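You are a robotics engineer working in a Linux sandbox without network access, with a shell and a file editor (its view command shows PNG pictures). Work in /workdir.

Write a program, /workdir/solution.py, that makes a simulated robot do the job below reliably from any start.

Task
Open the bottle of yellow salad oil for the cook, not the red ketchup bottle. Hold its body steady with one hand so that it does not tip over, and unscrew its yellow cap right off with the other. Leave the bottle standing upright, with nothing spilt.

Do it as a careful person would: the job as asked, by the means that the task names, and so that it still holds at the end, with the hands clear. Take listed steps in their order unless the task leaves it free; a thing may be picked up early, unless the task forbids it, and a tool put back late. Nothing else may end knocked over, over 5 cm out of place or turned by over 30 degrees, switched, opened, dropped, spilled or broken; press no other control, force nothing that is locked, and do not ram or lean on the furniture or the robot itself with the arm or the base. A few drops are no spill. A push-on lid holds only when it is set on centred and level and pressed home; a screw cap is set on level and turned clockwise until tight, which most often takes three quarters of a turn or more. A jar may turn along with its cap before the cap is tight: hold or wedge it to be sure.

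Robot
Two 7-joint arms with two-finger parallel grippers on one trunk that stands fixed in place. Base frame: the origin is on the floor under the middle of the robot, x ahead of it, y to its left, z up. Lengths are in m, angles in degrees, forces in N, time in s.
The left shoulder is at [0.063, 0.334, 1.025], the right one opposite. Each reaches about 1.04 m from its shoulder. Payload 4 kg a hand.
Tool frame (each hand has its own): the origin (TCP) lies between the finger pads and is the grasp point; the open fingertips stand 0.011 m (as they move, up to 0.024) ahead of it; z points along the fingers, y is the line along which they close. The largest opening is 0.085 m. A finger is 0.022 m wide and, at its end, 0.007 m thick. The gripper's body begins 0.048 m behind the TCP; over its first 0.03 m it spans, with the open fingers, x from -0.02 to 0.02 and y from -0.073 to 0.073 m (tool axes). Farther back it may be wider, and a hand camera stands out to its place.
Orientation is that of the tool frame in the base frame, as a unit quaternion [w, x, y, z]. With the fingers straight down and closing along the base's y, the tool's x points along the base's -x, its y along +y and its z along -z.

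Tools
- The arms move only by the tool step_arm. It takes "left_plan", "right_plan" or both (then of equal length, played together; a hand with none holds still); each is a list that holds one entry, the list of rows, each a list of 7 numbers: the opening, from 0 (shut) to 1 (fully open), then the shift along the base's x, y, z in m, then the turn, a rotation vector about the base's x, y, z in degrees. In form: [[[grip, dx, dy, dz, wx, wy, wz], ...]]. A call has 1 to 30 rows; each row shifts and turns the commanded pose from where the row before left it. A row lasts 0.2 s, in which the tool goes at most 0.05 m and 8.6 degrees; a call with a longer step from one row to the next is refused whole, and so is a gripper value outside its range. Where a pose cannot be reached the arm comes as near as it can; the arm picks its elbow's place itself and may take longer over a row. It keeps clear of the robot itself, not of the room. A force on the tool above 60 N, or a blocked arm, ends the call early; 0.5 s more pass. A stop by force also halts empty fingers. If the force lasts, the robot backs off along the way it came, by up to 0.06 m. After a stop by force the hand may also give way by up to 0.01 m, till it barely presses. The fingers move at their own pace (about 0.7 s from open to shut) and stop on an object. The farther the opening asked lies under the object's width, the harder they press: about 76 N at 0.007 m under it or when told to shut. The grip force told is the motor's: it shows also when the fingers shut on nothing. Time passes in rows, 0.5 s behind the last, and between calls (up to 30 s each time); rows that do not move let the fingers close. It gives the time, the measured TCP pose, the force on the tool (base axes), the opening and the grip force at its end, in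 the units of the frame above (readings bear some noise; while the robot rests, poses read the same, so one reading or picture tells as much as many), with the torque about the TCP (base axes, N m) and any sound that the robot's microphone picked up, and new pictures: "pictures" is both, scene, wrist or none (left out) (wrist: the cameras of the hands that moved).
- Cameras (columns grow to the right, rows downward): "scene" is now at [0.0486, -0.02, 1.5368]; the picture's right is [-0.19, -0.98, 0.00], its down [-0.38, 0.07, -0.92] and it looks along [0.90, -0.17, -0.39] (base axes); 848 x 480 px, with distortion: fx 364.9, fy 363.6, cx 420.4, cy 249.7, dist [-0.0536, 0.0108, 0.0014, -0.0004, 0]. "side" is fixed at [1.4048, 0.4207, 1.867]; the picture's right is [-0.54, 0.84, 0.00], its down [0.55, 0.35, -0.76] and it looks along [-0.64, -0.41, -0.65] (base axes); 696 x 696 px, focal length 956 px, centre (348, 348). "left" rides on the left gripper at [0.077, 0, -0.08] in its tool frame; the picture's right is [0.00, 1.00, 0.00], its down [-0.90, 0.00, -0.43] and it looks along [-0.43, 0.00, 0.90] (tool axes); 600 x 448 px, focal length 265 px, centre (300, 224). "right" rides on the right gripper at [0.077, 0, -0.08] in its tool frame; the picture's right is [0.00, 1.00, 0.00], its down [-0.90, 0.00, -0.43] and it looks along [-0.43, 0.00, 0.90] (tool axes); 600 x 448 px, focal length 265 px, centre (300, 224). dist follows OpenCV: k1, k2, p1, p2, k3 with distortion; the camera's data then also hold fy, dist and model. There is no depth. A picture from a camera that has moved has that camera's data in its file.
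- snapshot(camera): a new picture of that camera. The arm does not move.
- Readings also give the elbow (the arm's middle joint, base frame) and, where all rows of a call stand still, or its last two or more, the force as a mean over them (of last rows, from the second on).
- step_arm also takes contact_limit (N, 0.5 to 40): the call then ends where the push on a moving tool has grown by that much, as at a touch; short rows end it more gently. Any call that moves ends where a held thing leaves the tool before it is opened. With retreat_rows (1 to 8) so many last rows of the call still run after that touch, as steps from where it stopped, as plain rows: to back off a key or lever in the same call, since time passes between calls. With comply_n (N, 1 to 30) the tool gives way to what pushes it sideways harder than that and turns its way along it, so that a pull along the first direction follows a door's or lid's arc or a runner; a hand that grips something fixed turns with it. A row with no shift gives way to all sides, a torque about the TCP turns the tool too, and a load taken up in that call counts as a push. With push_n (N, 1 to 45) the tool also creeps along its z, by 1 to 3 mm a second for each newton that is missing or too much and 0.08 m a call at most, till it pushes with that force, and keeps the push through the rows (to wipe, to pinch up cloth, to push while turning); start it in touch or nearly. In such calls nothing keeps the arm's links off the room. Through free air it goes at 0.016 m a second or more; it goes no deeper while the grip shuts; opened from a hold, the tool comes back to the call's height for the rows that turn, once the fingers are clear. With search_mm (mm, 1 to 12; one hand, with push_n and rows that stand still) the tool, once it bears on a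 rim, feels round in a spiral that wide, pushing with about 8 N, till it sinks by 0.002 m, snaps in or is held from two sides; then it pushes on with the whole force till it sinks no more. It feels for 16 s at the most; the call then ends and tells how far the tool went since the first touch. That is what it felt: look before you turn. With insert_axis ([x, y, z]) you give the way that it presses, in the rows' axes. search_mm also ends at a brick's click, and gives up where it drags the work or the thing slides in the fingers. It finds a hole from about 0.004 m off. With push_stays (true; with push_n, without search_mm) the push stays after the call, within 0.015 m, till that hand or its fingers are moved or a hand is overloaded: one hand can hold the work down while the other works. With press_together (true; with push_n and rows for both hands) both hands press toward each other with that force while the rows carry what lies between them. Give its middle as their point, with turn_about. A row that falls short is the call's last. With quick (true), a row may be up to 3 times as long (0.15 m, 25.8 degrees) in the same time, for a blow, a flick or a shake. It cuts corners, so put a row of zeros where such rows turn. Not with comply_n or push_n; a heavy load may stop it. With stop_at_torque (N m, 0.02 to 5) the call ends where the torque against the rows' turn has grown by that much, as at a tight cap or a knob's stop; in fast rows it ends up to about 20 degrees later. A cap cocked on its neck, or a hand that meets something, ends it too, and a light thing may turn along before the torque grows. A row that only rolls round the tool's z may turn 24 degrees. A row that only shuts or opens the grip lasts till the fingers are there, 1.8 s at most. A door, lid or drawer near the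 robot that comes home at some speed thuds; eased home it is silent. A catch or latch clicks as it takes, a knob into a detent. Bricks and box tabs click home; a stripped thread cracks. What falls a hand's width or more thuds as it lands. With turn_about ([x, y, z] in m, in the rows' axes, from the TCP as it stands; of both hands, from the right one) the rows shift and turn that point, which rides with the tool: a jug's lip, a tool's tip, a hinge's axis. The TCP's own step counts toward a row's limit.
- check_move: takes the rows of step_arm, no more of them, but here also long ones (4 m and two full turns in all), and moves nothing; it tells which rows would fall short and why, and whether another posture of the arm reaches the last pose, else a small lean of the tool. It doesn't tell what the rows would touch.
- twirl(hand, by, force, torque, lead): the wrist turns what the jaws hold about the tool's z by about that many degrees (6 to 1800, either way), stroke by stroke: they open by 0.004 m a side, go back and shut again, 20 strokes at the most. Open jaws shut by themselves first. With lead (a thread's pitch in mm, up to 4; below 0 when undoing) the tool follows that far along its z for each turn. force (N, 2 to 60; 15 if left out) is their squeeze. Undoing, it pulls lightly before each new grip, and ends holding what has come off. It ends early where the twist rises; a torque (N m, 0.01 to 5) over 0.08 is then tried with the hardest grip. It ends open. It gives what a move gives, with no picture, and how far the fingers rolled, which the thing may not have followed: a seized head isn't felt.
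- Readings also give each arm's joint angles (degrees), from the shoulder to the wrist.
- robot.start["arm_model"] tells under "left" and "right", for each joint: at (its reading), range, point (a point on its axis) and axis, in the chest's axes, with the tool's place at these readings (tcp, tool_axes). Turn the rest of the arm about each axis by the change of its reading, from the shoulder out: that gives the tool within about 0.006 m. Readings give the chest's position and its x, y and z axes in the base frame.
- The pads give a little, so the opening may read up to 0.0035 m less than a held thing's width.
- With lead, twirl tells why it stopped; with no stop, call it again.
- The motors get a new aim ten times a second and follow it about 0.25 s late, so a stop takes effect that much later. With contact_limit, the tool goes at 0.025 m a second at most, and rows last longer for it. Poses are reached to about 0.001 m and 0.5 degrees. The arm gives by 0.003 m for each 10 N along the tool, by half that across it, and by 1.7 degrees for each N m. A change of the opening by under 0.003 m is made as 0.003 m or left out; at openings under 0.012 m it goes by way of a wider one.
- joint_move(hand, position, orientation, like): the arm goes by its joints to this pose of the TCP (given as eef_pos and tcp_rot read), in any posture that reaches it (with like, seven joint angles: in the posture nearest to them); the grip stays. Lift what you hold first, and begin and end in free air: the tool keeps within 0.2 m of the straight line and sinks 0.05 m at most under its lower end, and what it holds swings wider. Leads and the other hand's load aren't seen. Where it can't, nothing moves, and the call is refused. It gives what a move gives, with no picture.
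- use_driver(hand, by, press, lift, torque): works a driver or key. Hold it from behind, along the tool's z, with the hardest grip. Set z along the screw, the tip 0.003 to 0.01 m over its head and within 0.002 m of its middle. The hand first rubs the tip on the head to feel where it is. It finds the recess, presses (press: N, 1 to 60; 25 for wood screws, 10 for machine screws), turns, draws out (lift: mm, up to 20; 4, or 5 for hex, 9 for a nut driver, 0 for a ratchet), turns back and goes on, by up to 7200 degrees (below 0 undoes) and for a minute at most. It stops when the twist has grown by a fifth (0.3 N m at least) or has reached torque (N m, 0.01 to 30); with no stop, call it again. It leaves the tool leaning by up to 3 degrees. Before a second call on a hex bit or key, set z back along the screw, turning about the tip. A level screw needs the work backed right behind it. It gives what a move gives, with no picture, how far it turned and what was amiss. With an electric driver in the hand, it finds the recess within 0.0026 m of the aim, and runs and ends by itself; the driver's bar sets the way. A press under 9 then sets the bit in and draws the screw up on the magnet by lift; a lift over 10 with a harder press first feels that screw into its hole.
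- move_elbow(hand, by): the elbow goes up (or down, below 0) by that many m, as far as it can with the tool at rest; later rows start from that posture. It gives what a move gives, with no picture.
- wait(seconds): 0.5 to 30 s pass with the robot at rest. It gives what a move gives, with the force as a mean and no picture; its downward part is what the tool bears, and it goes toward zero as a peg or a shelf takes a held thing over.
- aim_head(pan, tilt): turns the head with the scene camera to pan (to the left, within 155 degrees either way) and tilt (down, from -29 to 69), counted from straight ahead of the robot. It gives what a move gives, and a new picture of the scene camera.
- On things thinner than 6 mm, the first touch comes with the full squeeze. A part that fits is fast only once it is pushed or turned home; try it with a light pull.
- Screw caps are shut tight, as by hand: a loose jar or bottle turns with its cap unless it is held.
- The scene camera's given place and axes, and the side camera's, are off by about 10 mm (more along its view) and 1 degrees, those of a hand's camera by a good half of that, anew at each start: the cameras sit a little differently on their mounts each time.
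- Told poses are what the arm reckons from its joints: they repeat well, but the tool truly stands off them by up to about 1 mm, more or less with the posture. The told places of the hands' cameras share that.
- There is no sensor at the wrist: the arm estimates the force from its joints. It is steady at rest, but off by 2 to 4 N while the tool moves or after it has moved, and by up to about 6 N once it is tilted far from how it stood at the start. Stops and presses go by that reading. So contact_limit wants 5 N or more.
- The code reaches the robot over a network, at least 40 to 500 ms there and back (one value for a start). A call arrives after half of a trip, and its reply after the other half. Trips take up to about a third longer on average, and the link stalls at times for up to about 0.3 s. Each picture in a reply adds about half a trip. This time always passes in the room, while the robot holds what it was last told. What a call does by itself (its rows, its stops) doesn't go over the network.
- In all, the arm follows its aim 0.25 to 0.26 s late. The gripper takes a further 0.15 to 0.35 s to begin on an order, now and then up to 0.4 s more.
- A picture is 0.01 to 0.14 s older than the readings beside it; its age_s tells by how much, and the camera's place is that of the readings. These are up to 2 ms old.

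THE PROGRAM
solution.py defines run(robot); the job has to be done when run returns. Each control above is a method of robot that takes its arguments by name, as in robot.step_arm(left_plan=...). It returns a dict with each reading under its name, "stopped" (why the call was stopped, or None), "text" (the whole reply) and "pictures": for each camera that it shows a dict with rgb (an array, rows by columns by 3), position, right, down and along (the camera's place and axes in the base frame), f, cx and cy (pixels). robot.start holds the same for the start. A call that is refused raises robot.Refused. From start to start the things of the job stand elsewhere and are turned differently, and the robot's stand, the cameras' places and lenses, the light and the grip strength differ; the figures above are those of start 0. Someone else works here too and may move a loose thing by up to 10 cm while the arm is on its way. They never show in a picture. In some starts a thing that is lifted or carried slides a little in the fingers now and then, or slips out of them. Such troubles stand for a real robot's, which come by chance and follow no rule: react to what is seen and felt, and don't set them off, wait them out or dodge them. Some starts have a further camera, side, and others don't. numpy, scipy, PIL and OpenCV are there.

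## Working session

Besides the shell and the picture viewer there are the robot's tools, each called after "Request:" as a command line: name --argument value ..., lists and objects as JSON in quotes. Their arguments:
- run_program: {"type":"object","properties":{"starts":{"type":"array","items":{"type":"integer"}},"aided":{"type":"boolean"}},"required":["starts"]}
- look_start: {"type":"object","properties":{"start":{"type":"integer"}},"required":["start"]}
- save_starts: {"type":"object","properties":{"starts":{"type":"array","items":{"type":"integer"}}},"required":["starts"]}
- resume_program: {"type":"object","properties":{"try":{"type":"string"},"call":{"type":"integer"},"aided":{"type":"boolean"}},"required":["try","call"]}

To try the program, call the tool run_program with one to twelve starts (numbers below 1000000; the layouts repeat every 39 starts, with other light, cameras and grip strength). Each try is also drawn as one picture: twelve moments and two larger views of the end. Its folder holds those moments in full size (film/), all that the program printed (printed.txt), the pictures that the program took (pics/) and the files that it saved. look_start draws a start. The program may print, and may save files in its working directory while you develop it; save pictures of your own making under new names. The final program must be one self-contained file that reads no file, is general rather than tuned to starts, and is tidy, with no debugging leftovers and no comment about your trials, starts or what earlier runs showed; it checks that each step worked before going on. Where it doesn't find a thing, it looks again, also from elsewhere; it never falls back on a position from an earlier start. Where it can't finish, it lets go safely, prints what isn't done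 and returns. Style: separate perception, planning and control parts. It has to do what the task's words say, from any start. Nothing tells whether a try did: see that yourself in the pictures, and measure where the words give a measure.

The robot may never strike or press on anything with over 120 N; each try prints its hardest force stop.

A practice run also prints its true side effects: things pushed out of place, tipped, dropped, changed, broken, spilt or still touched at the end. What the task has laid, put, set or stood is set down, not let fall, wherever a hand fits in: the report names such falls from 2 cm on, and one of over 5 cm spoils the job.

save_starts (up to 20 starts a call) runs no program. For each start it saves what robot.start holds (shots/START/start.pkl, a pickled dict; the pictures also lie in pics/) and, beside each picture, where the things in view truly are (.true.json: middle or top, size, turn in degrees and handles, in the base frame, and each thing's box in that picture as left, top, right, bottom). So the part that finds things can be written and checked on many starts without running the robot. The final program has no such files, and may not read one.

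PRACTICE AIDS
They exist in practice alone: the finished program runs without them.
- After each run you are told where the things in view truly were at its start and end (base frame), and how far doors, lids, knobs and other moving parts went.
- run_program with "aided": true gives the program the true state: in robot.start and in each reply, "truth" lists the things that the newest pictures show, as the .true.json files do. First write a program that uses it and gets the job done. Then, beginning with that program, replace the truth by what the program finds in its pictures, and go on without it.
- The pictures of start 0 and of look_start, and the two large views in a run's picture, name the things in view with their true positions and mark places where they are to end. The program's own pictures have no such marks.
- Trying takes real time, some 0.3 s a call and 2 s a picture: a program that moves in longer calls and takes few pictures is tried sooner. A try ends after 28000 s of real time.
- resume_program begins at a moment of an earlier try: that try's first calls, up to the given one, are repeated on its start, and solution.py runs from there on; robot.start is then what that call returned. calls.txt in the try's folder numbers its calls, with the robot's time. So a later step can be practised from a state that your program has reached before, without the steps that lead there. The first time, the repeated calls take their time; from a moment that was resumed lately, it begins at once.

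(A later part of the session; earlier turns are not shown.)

View /tmp/ov0.png

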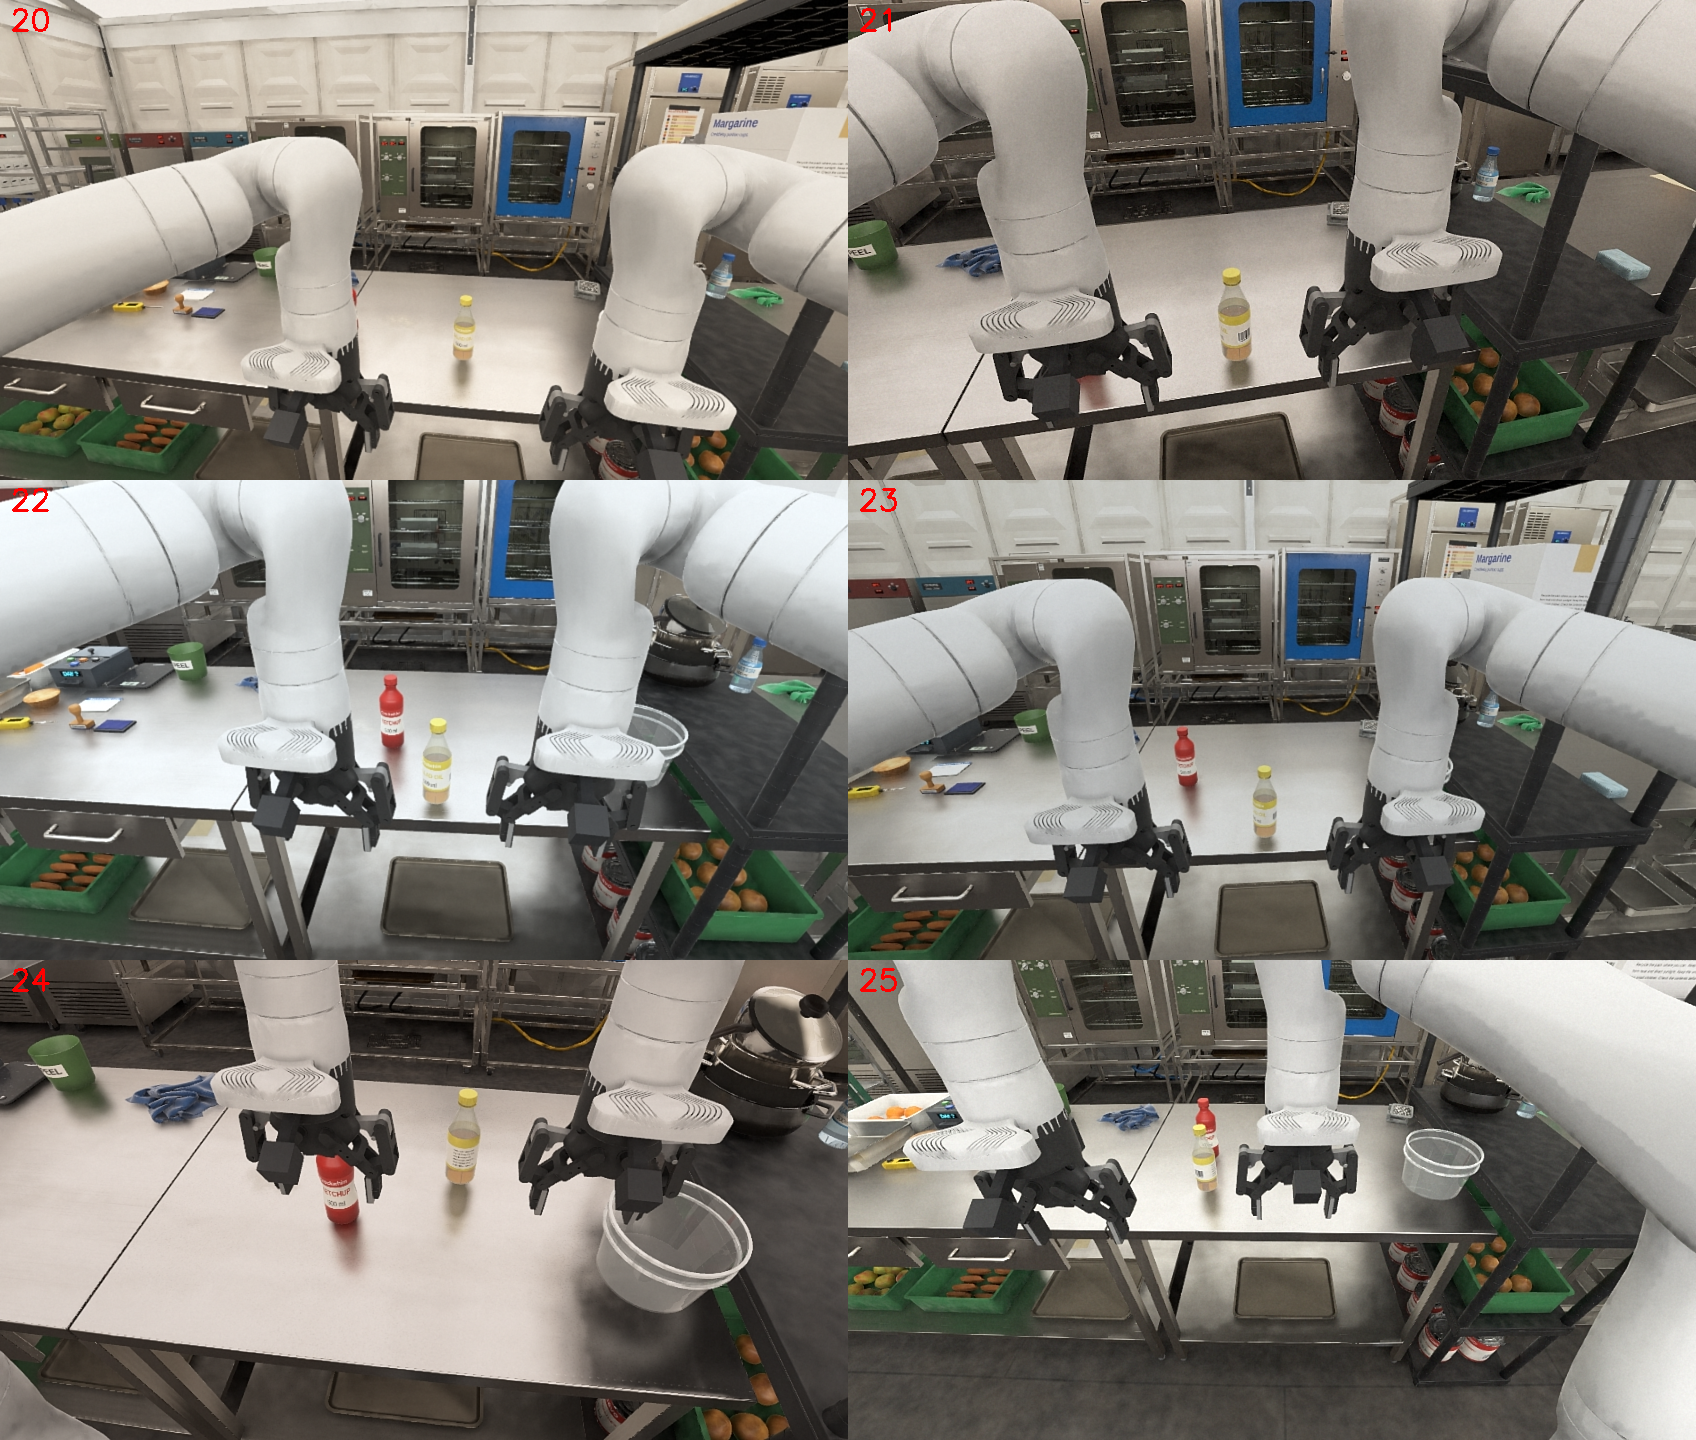

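View /tmp/ov1.png

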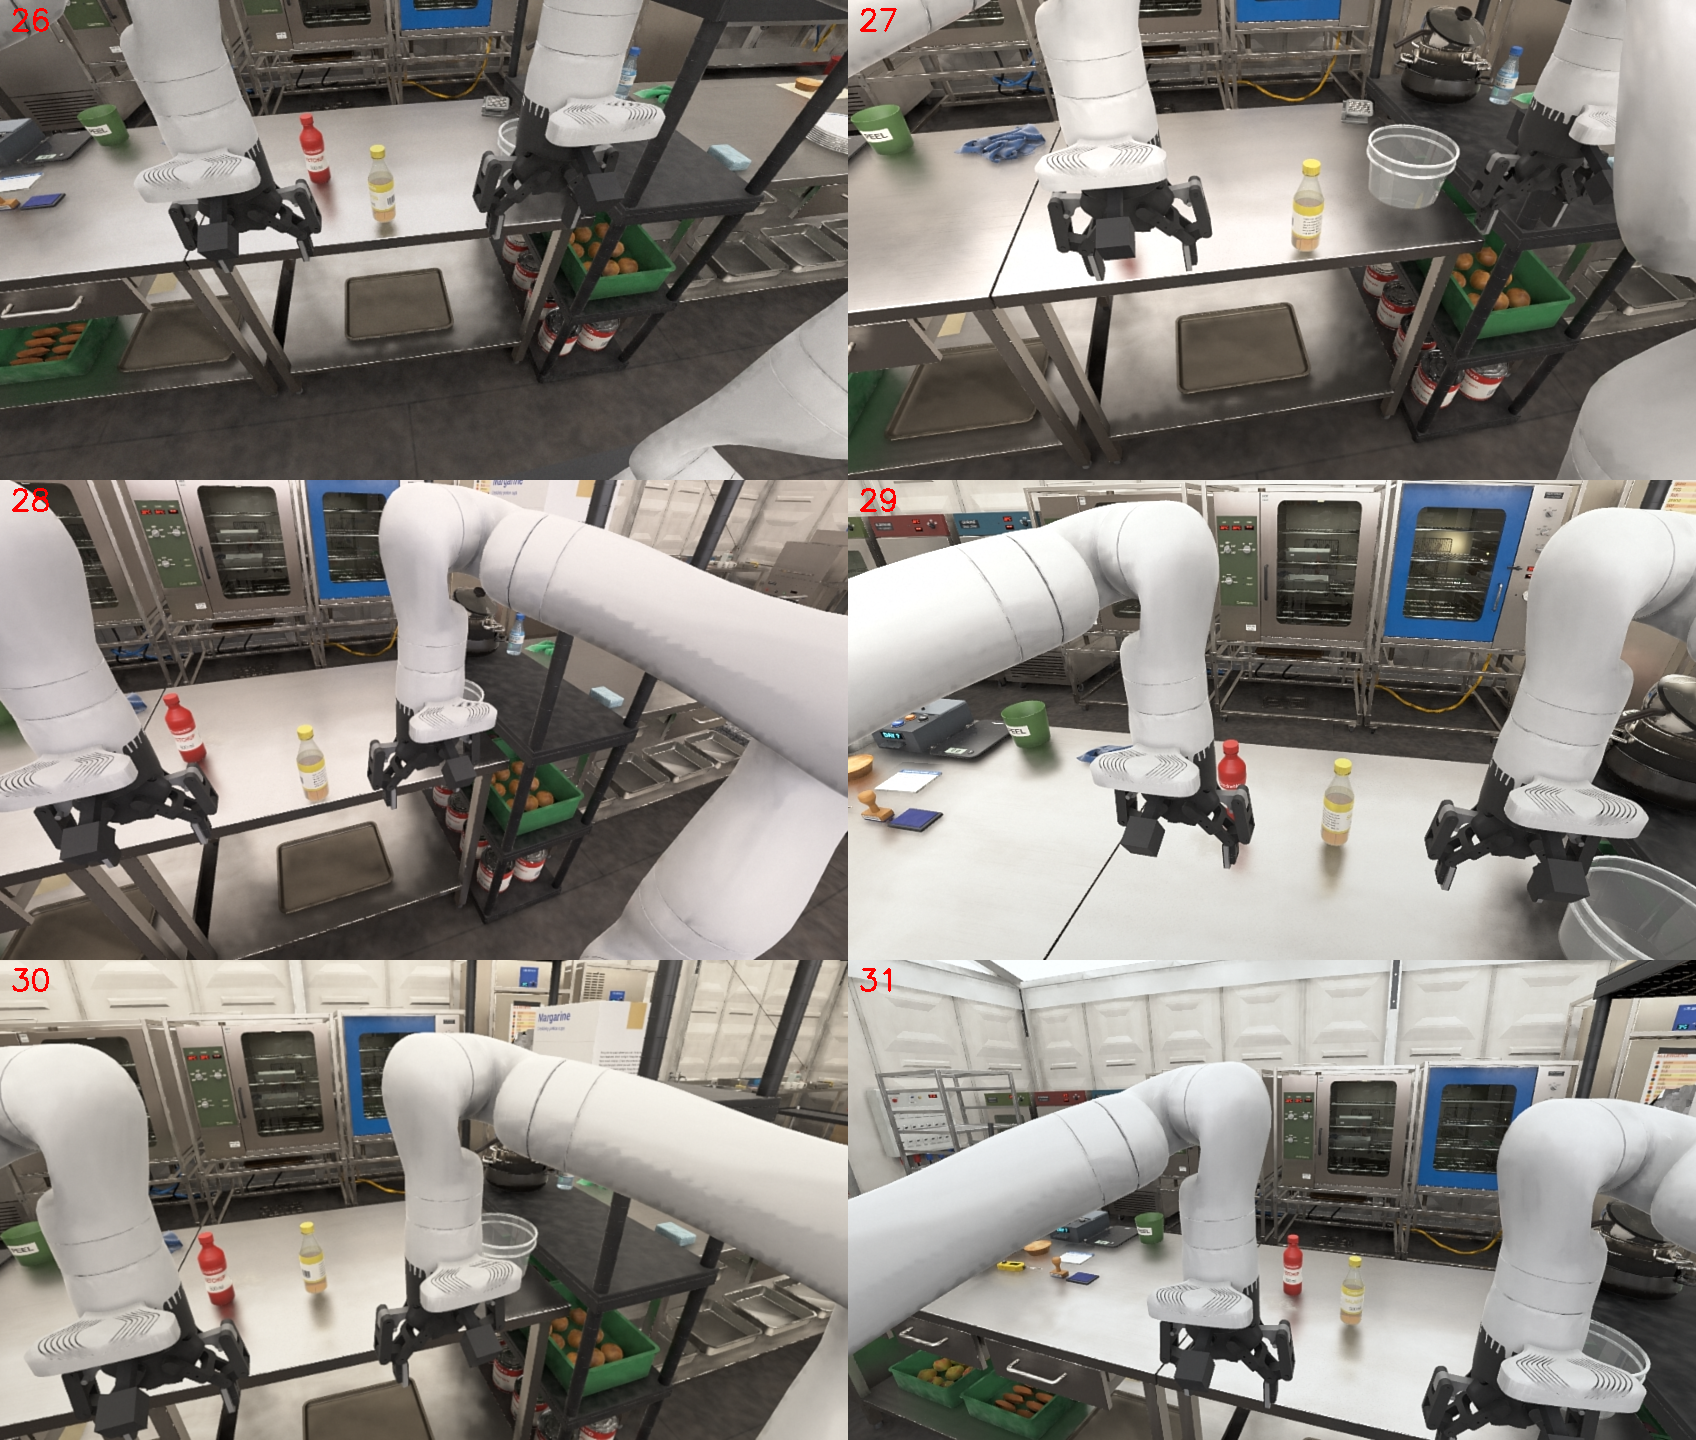

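View /tmp/ov2.png

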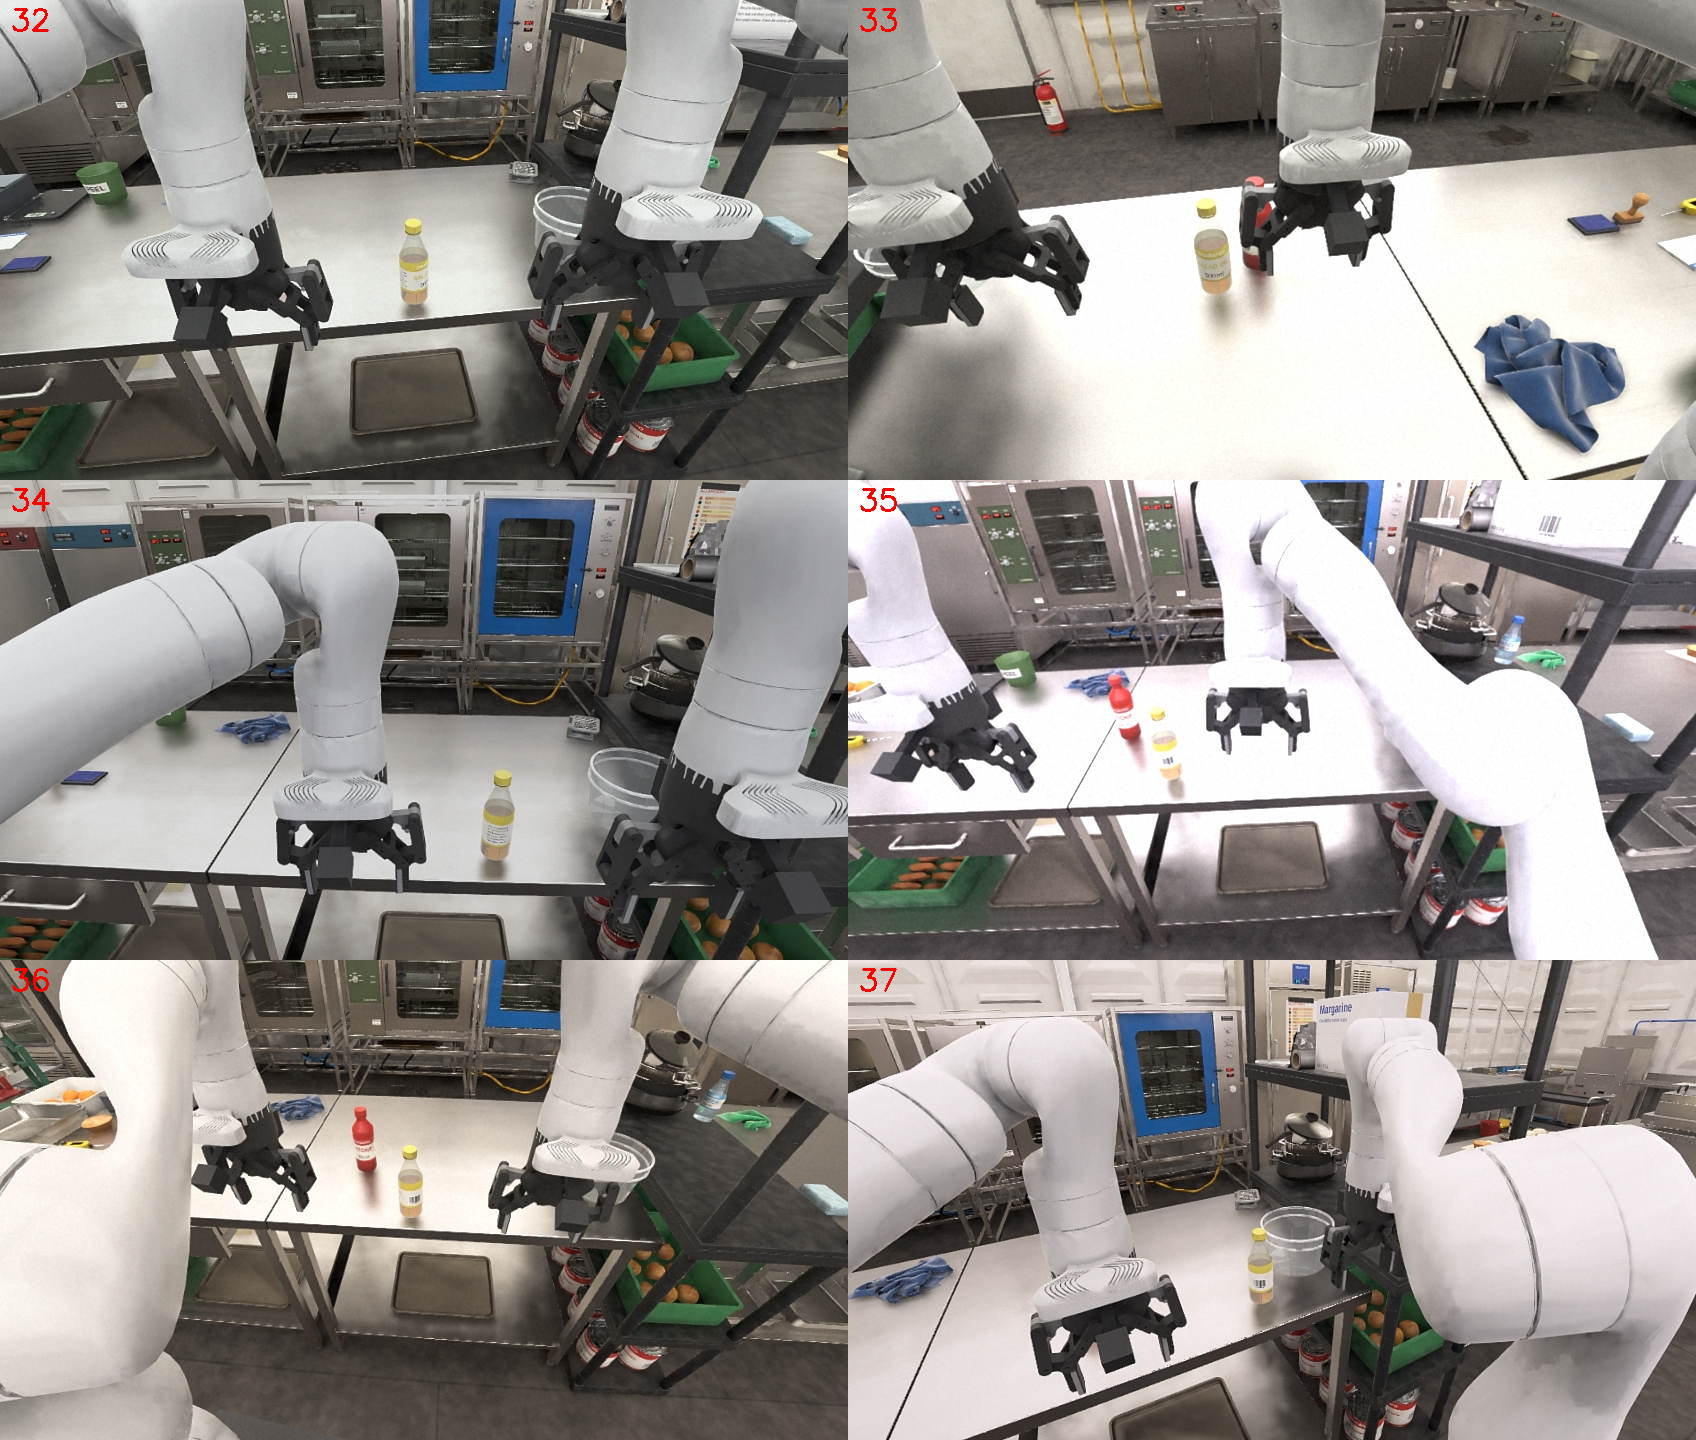

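View /tmp/side1.png

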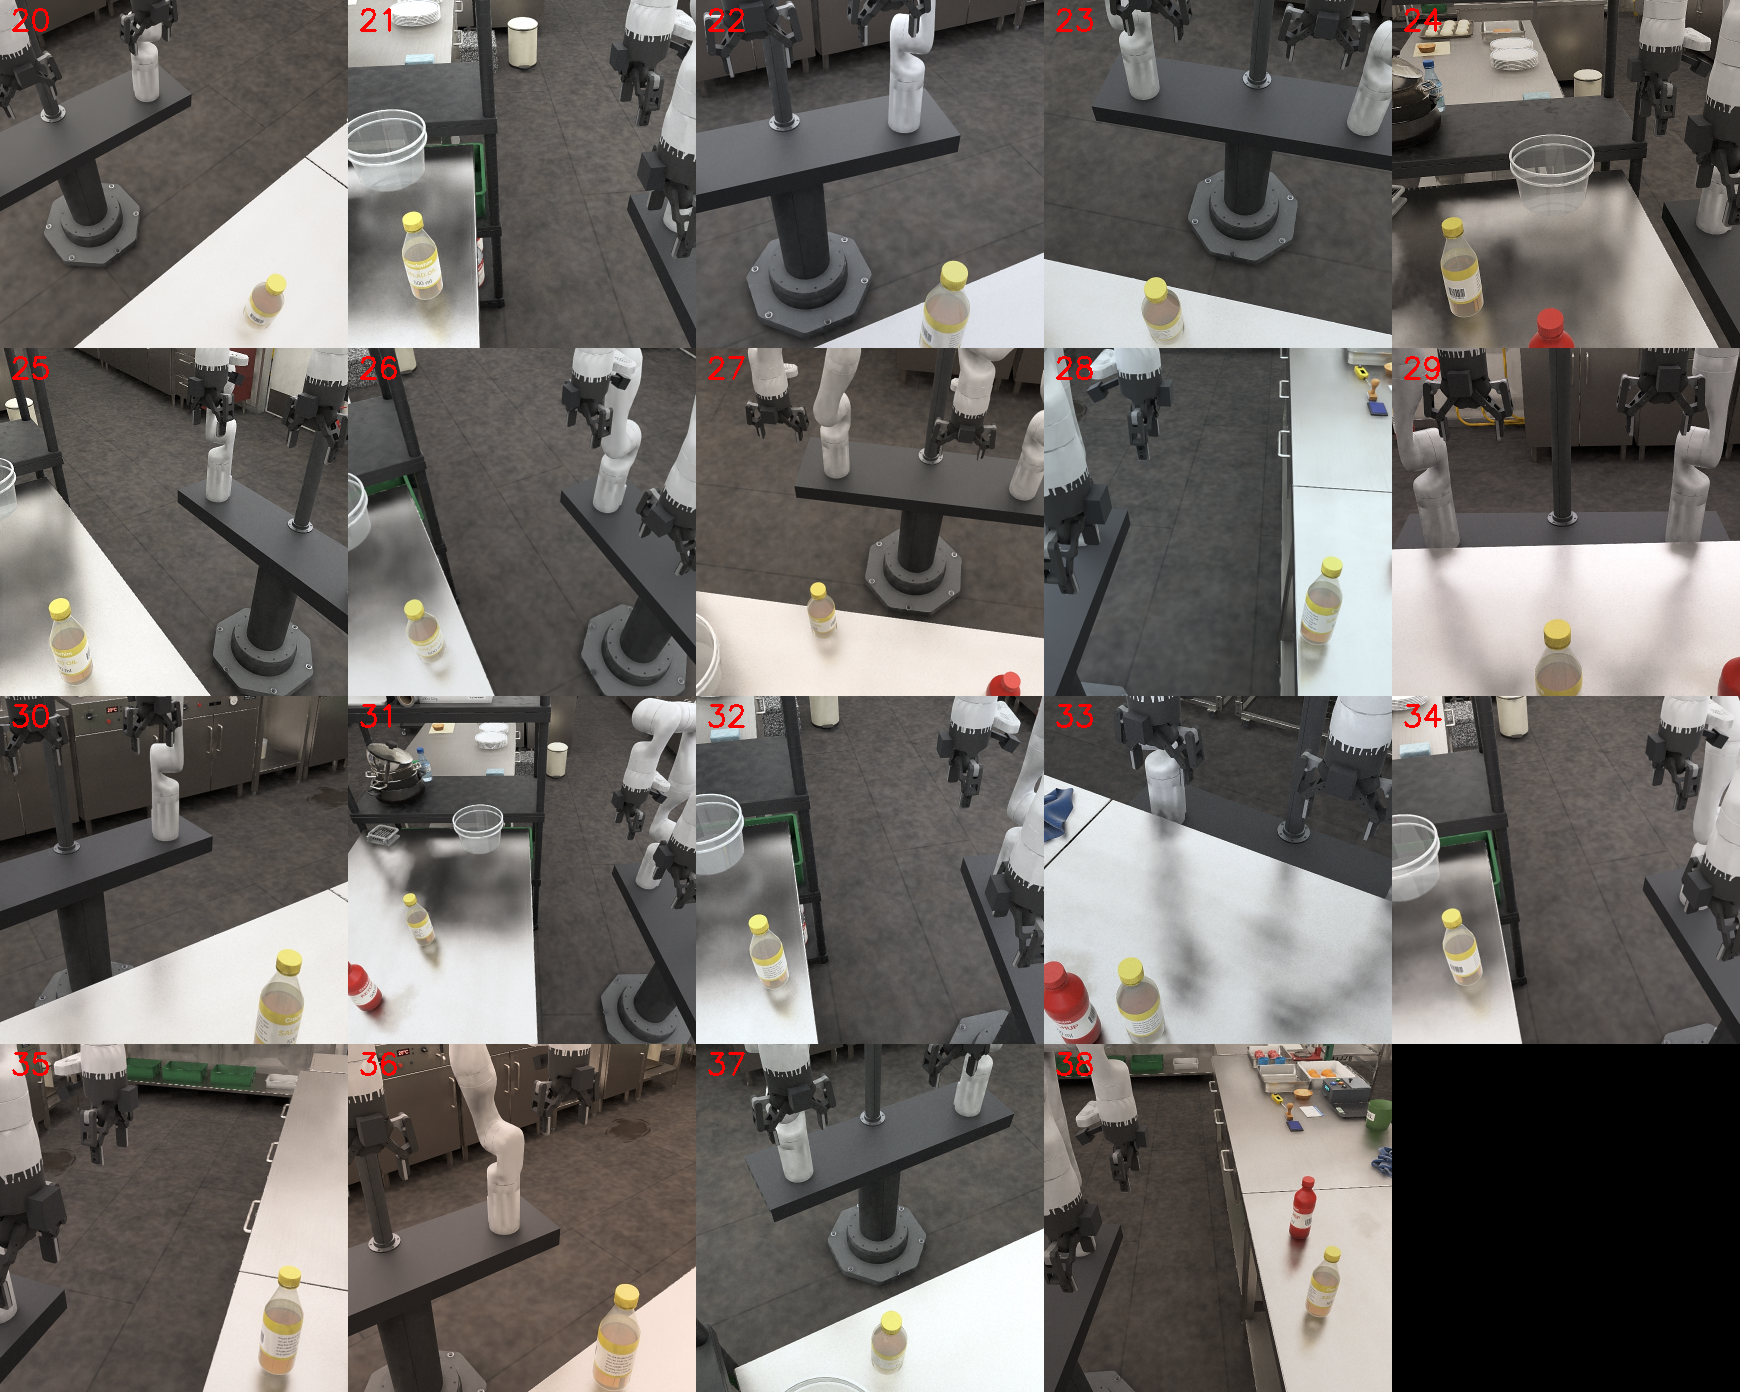

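```bash
cd /workdir; cat > crop.py <<'E'
import pickle,json,numpy as np,cv2
ims=[]
for i in (21,28,35,36,24):
    s=pickle.load(open(f'shots/{i}/start.pkl','rb'))
    t=[t for t in json.load(open(f'shots/{i}/pics/000_side.true.json'))['things'] if 'oil' in t['name']][0]
    l,u,r,b=t['box'];cx,cy=(l+r)//2,(u+b)//2-10
    im=cv2.copyMakeBorder(s['pictures']['side']['rgb'][:,:,::-1].copy(),200,200,200,200,0)
    ims.append(cv2.resize(im[cy+200-125:cy+200+125,cx+200-62:cx+200+62],None,fx=2.6,fy=2.6,interpolation=cv2.INTER_CUBIC))
top=np.hstack(ims)
w=[]
for i in (33,29):
    s=pickle.load(open(f'shots/{i}/start.pkl','rb'))
    w.append(cv2.resize(s['pictures']['left']['rgb'][200:,:,::-1].copy(),(top.shape[1]//2,333),interpolation=cv2.INTER_CUBIC))
cv2.imwrite('/tmp/a.png',np.vstack([top,np.hstack(w)]))
E
python3 crop.py
```

```text
(no output)
```

View /tmp/a.png

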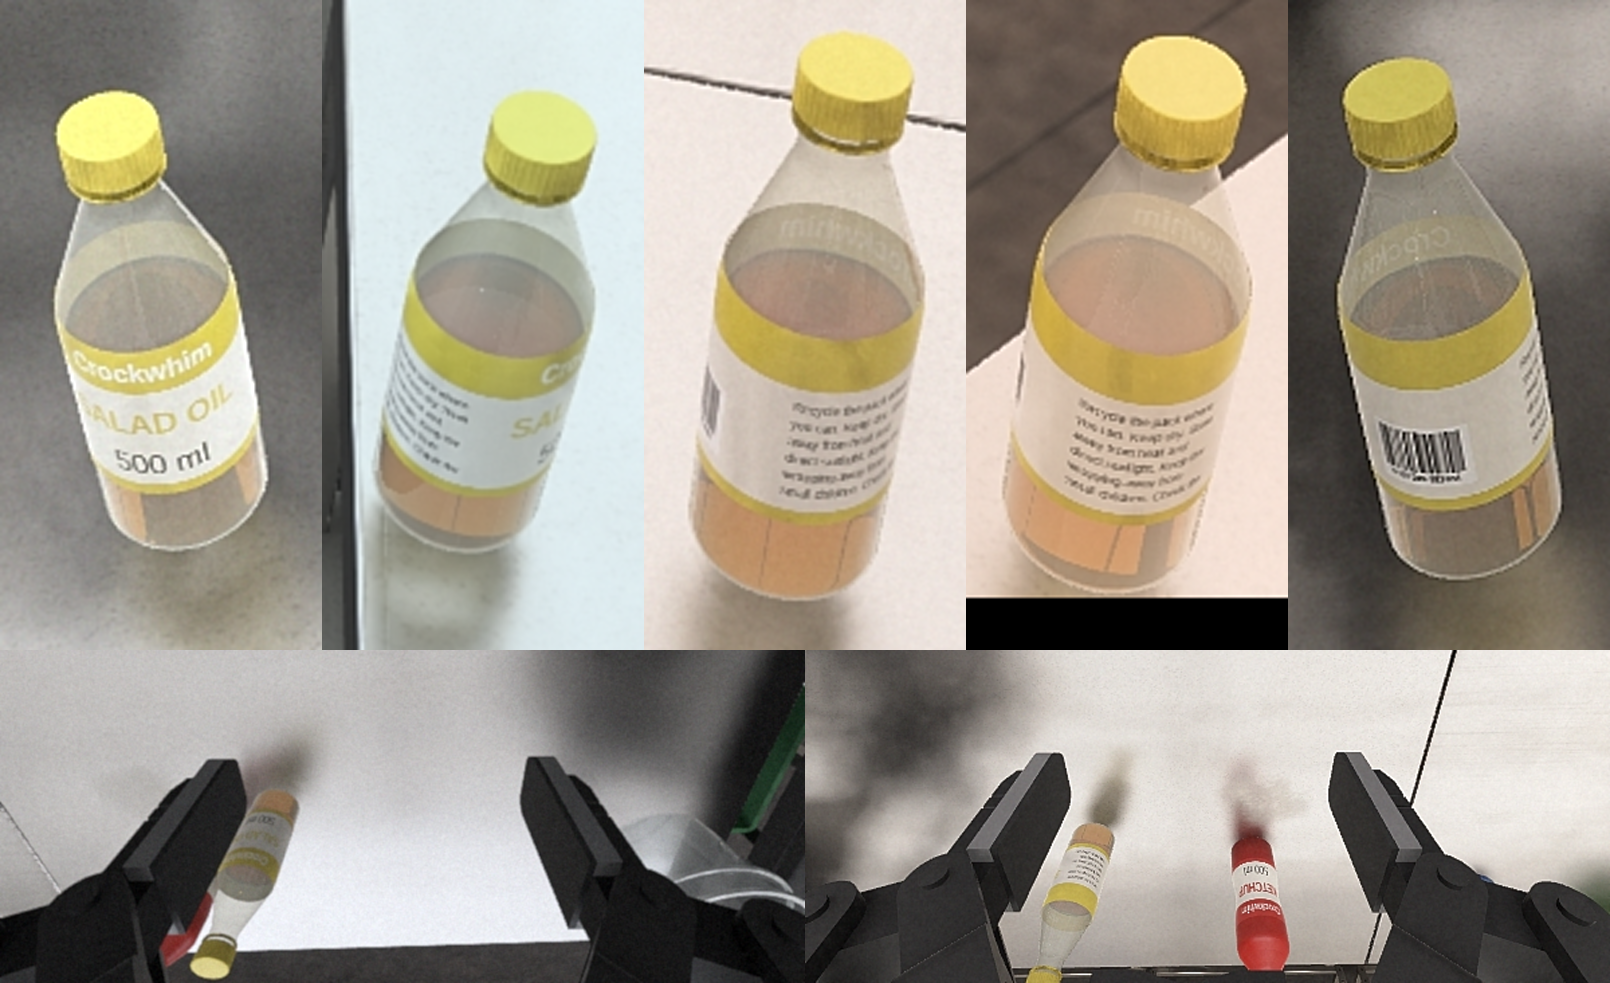

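```bash
cd /workdir; cat > solution.py <<'E'
import numpy as np, pickle
from scipy.spatial.transform import Rotation as Rot
from scipy.optimize import least_squares
np.set_printoptions(precision=4,suppress=True,linewidth=200)
def hand_rot(az,p):
    a,p=np.radians([az,p])
    z=np.array([np.cos(a)*np.cos(p),np.sin(a)*np.cos(p),-np.sin(p)])
    x=np.array([np.cos(a)*np.sin(p),np.sin(a)*np.sin(p),np.cos(p)])
    return np.column_stack([x,np.cross(z,x),z])
def quat(R): return Rot.from_matrix(R).as_quat(scalar_first=True)
class Arm:
    def __init__(s,start,h):
        m=start['arm_model'][h]; C=np.array(start['chest axes']).T; c=np.array(start['chest position'])
        s.at=np.array(m['at']); s.pt=np.array(m['point'])@C.T+c; s.ax=np.array(m['axis'])@C.T
        s.ax/=np.linalg.norm(s.ax,axis=1)[:,None]
        s.tcp=C@m['tcp']+c; s.R=C@np.array(m['tool_axes']).T; s.rng=np.array(m['range'])
    def fk(s,q):
        R=np.eye(3);t=np.zeros(3);pts=[]
        for Ri,p in zip(Rot.from_rotvec(s.ax*np.radians(q-s.at)[:,None]).as_matrix(),s.pt):
            pts.append(R@p+t); t=t+R@(p-Ri@p); R=R@Ri
        return R@s.tcp+t,R@s.R,np.array(pts)
    def ik(s,p,R,q0):
        def f(q):
            a,B,_=s.fk(q)
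            return np.r_[(a-p)*1000,Rot.from_matrix(B@R.T).as_rotvec()*300,(q-q0)*np.array([0,0,.1,0,.02,0,.02])]
        return least_squares(f,q0,bounds=(s.rng[:,0],s.rng[:,1])).x
def run(robot):
    st={'r':robot.start}; log=[]
    def show(tag,r):
        st['r']=r; log.append((tag,r))
        print(f"{tag} t={r['t']} stop={r['stopped']}")
        for h in('left','right'):
            print('   ',h[0],r[h+'_eef_pos'],'F',r[h+'_ft_force'],'T',r[h+'_torque'],'o',r[h+'_opening'],r[h+'_grasp_force'],'q',r[h+'_joint angles'])
        return r
    def pose(h): r=st['r']; return np.array(r[h+'_eef_pos']),Rot.from_quat(r[h+'_tcp_rot'],scalar_first=True).as_matrix()
    grip={'left':1,'right':1}
    def move(h,p,R=None,step=.03,**k):
        p0,R0=pose(h); w=np.zeros(3) if R is None else Rot.from_matrix(R@R0.T).as_rotvec(degrees=True)
        n=int(max(1,np.ceil(np.linalg.norm(p-p0)/step),np.ceil(np.linalg.norm(w)/6)))
        return show('move '+h,robot.step_arm(**{h+'_plan':[[[grip[h],*((p-p0)/n),*(w/n)]]*n]},**k))
    def setgrip(h,g,**k):
        grip[h]=g; return show('grip '+h,robot.step_arm(**{h+'_plan':[[[g,0,0,0,0,0,0]]]},**k))
    b=[t for t in robot.start['truth'] if 'oil' in t['name']][0]; c=np.array(b['centre']); cap=np.array([c[0],c[1],1.073])
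    H,C='left','right'
    arms={h:Arm(robot.start,h) for h in(H,C)}
    azH,pH=-12,10; azC,pC=16,30
    for h,az,p in((C,azC+8,35),(H,-30,35)):
        R=hand_rot(az,p); P=cap-R[:,2]*0.22+[0,0,0.0]
        q=arms[h].ik(P,R,np.array([0,30,0,80,0,10,0.])); print(h,q)
        r=show('jm',robot.joint_move(hand=h,position=P.tolist(),orientation=quat(R).tolist(),like=q.tolist())); print(r['text'])
    show('pic',robot.step_arm(left_plan=[[[1,0,0,0,0,0,0]]],right_plan=[[[1,0,0,0,0,0,0]]],pictures='both'))
    R=hand_rot(azH,pH); G=np.array([c[0],c[1],0.94])
    move(H,G-R[:,2]*.12,R,pictures='wrist')
    move(H,G,R,step=.015,pictures='wrist')
    setgrip(H,0.060/0.085,pictures='both')
    R=hand_rot(azC-22,pC)
    move(C,cap-R[:,2]*.08,R,pictures='wrist')
    move(C,cap+[0,0,.003]-R[:,2]*.006,R,step=.015,pictures='wrist')
    for k in range(14):
        setgrip(C,0,pictures='wrist' if k<2 else 'none')
        ta=(cap-pose(C)[0]).tolist()
        r=show('turn',robot.step_arm(**{C+'_plan':[[[0,0,0,0,0,0,4.4]]*10]},turn_about=ta,pictures='wrist'))
        if k==0: print(r['text'])
        print([t for t in r.get('truth',[]) if t['name']=='lid' or 'oil' in t['name']])
        f0=r[C+'_ft_force'][2]
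        r=show('pull',robot.step_arm(**{C+'_plan':[[[0,0,0,.002,0,0,0]]*2+[[0,0,0,0,0,0,0]]*2]}))
        if abs(r[C+'_ft_force'][2]-f0)<3 and k>1:
            r=show('pull2',robot.step_arm(**{C+'_plan':[[[0,0,0,.004,0,0,0]]*5]},contact_limit=12,pictures='both'))
            print(r['text'],r.get('truth'))
            break
        show('back',robot.step_arm(**{C+'_plan':[[[0,0,0,-.0036,0,0,0]]]}))
        setgrip(C,0.6)
        ta=(cap-pose(C)[0]).tolist()
        show('return',robot.step_arm(**{C+'_plan':[[[0.6,0,0,0,0,0,-44/6]]*6]},turn_about=ta))
    pickle.dump(log,open('log.pkl','wb'))
E
```

```text
(no output)
```

Request:
run_program --starts '[0]' --aided true

```text
start 0: the program ran to its end; ended at 64 s after 30 calls; force stops 0; side effects: oil bottle is still touched; oil bottle/cap is still touched; picture: runs/003_start0/film.png
truly, at the start (base frame, m): salad oil bottle middle [0.933, -0.082, 0.979], turned 0.0 degrees
truly, at the end (base frame, m): salad oil bottle middle [0.929, -0.082, 0.986], turned 139.0 degrees; lid middle [0.93, -0.082, 1.081], turned 142.0 degrees; clear round tub middle [0.945, -0.35, 0.946], turned -84.0 degrees; ketchup bottle middle [0.951, 0.342, 0.979], turned -84.0 degrees; lid middle [0.951, 0.342, 1.073], turned -84.0 degrees
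tle', 'centre': [0.928, -0.081, 0.979], 'size': [0.064, 0.064, 0.198], 'yaw': 139.0, 'tilt': 1, 'foot_top_z': [0.88, 1.079]}, {'name': 'lid', 'centre': [0.929, -0.081, 1.074], 'size': [0.034, 0.034, 0.016], 'yaw': 142.0, 'tilt': 1, 'foot_top_z': [1.066, 1.082]}, {'name': 'lid', 'centre': [0.951, 0.342, 1.073], 'size': [0.034, 0.034, 0.016], 'yaw': -84.0, 'tilt': 0, 'foot_top_z': [1.065, 1.081]}]
pull t=62.5 stop=None
    l [0.9322, -0.0811, 0.9406] F [0.0, -2.1, -3.1] T [0.12, -0.42, 0.22] o 0.0621 14.4 q [42.9, 74.7, 33.3, 48.6, -53.9, -16.3, 16.7]
    r [0.9252, -0.0829, 1.0797] F [1.8, 6.7, 1.0] T [-0.07, 0.52, -0.7] o 0.0332 75.8 q [20.4, 51.1, 20.0, 50.2, -52.3, 26.9, 42.0]
pull2 t=64.1 stop=None
    l [0.9321, -0.0823, 0.9474] F [-2.1, -2.1, 2.1] T [-0.06, -0.25, 0.05] o 0.0621 14.8 q [42.8, 74.2, 33.1, 48.6, -53.4, -16.3, 16.4]
    r [0.9259, -0.0833, 1.0867] F [4.3, 7.4, -7.7] T [0.08, 0.05, -0.58] o 0.0332 75.1 q [20.5, 51.3, 21.2, 48.4, -51.1, 29.0, 39.8]
t: 64.1
left_eef_pos: [0.9321, -0.0823, 0.9474]
left_tcp_rot: [0.061, 0.76, -0.073, 0.642]
left_ft_force: [-2.1, -2.1, 2.1]
left_torque: [-0.06, -0.25, 0.05]
left_opening: 0.0621
left_grasp_force: 14.8
left_joint angles: [42.8, 74.2, 33.1, 48.6, -53.4, -16.3, 16.4]
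left_elbow: [0.362, 0.059, 1.136]
right_eef_pos: [0.9259, -0.0833, 1.0867]
right_tcp_rot: [-0.103, 0.852, 0.167, 0.485]
right_ft_force: [4.3, 7.4, -7.7]
right_torque: [0.08, 0.05, -0.58]
right_opening: 0.0332
right_grasp_force: 75.1
right_joint angles: [20.5, 51.3, 21.2, 48.4, -51.1, 29.0, 39.8]
right_elbow: [0.3712, -0.22, 1.2861]
right joints allow a turn about the tool's z of: [220.0, -190.0]
chest position: [0.0001, -0.0, 1.0248]
chest axes: [[1.0, 0.0, -0.0001], [0.0, 1.0, 0.0], [0.0001, 0.0, 1.0]]
head pan, tilt: [-10.8, 23.0] [{'name': 'salad oil bottle', 'centre': [0.929, -0.082, 0.986], 'size': [0.064, 0.064, 0.198], 'yaw': 139.0, 'tilt': 1, 'foot_top_z': [0.886, 1.086]}, {'name': 'lid', 'centre': [0.93, -0.082, 1.081], 'size': [0.034, 0.034, 0.016], 'yaw': 142.0, 'tilt': 1, 'foot_top_z': [1.072, 1.089]}, {'name': 'clear round tub', 'centre': [0.945, -0.35, 0.946], 'size': [0.21, 0.205, 0.132], 'yaw': -84.0, 'tilt': 0, 'foot_top_z': [0.88, 1.012]}, {'name': 'ketchup bottle', 'centre': [0.951, 0.342, 0.979], 'size': [0.064, 0.064, 0.198], 'yaw': -84.0, 'tilt': 0, 'foot_top_z': [0.88, 1.078]}, {'name': 'lid', 'centre': [0.951, 0.342, 1.073], 'size': [0.034, 0.034, 0.016], 'yaw': -84.0, 'tilt': 0, 'foot_top_z': [1.065, 1.081]}]
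```

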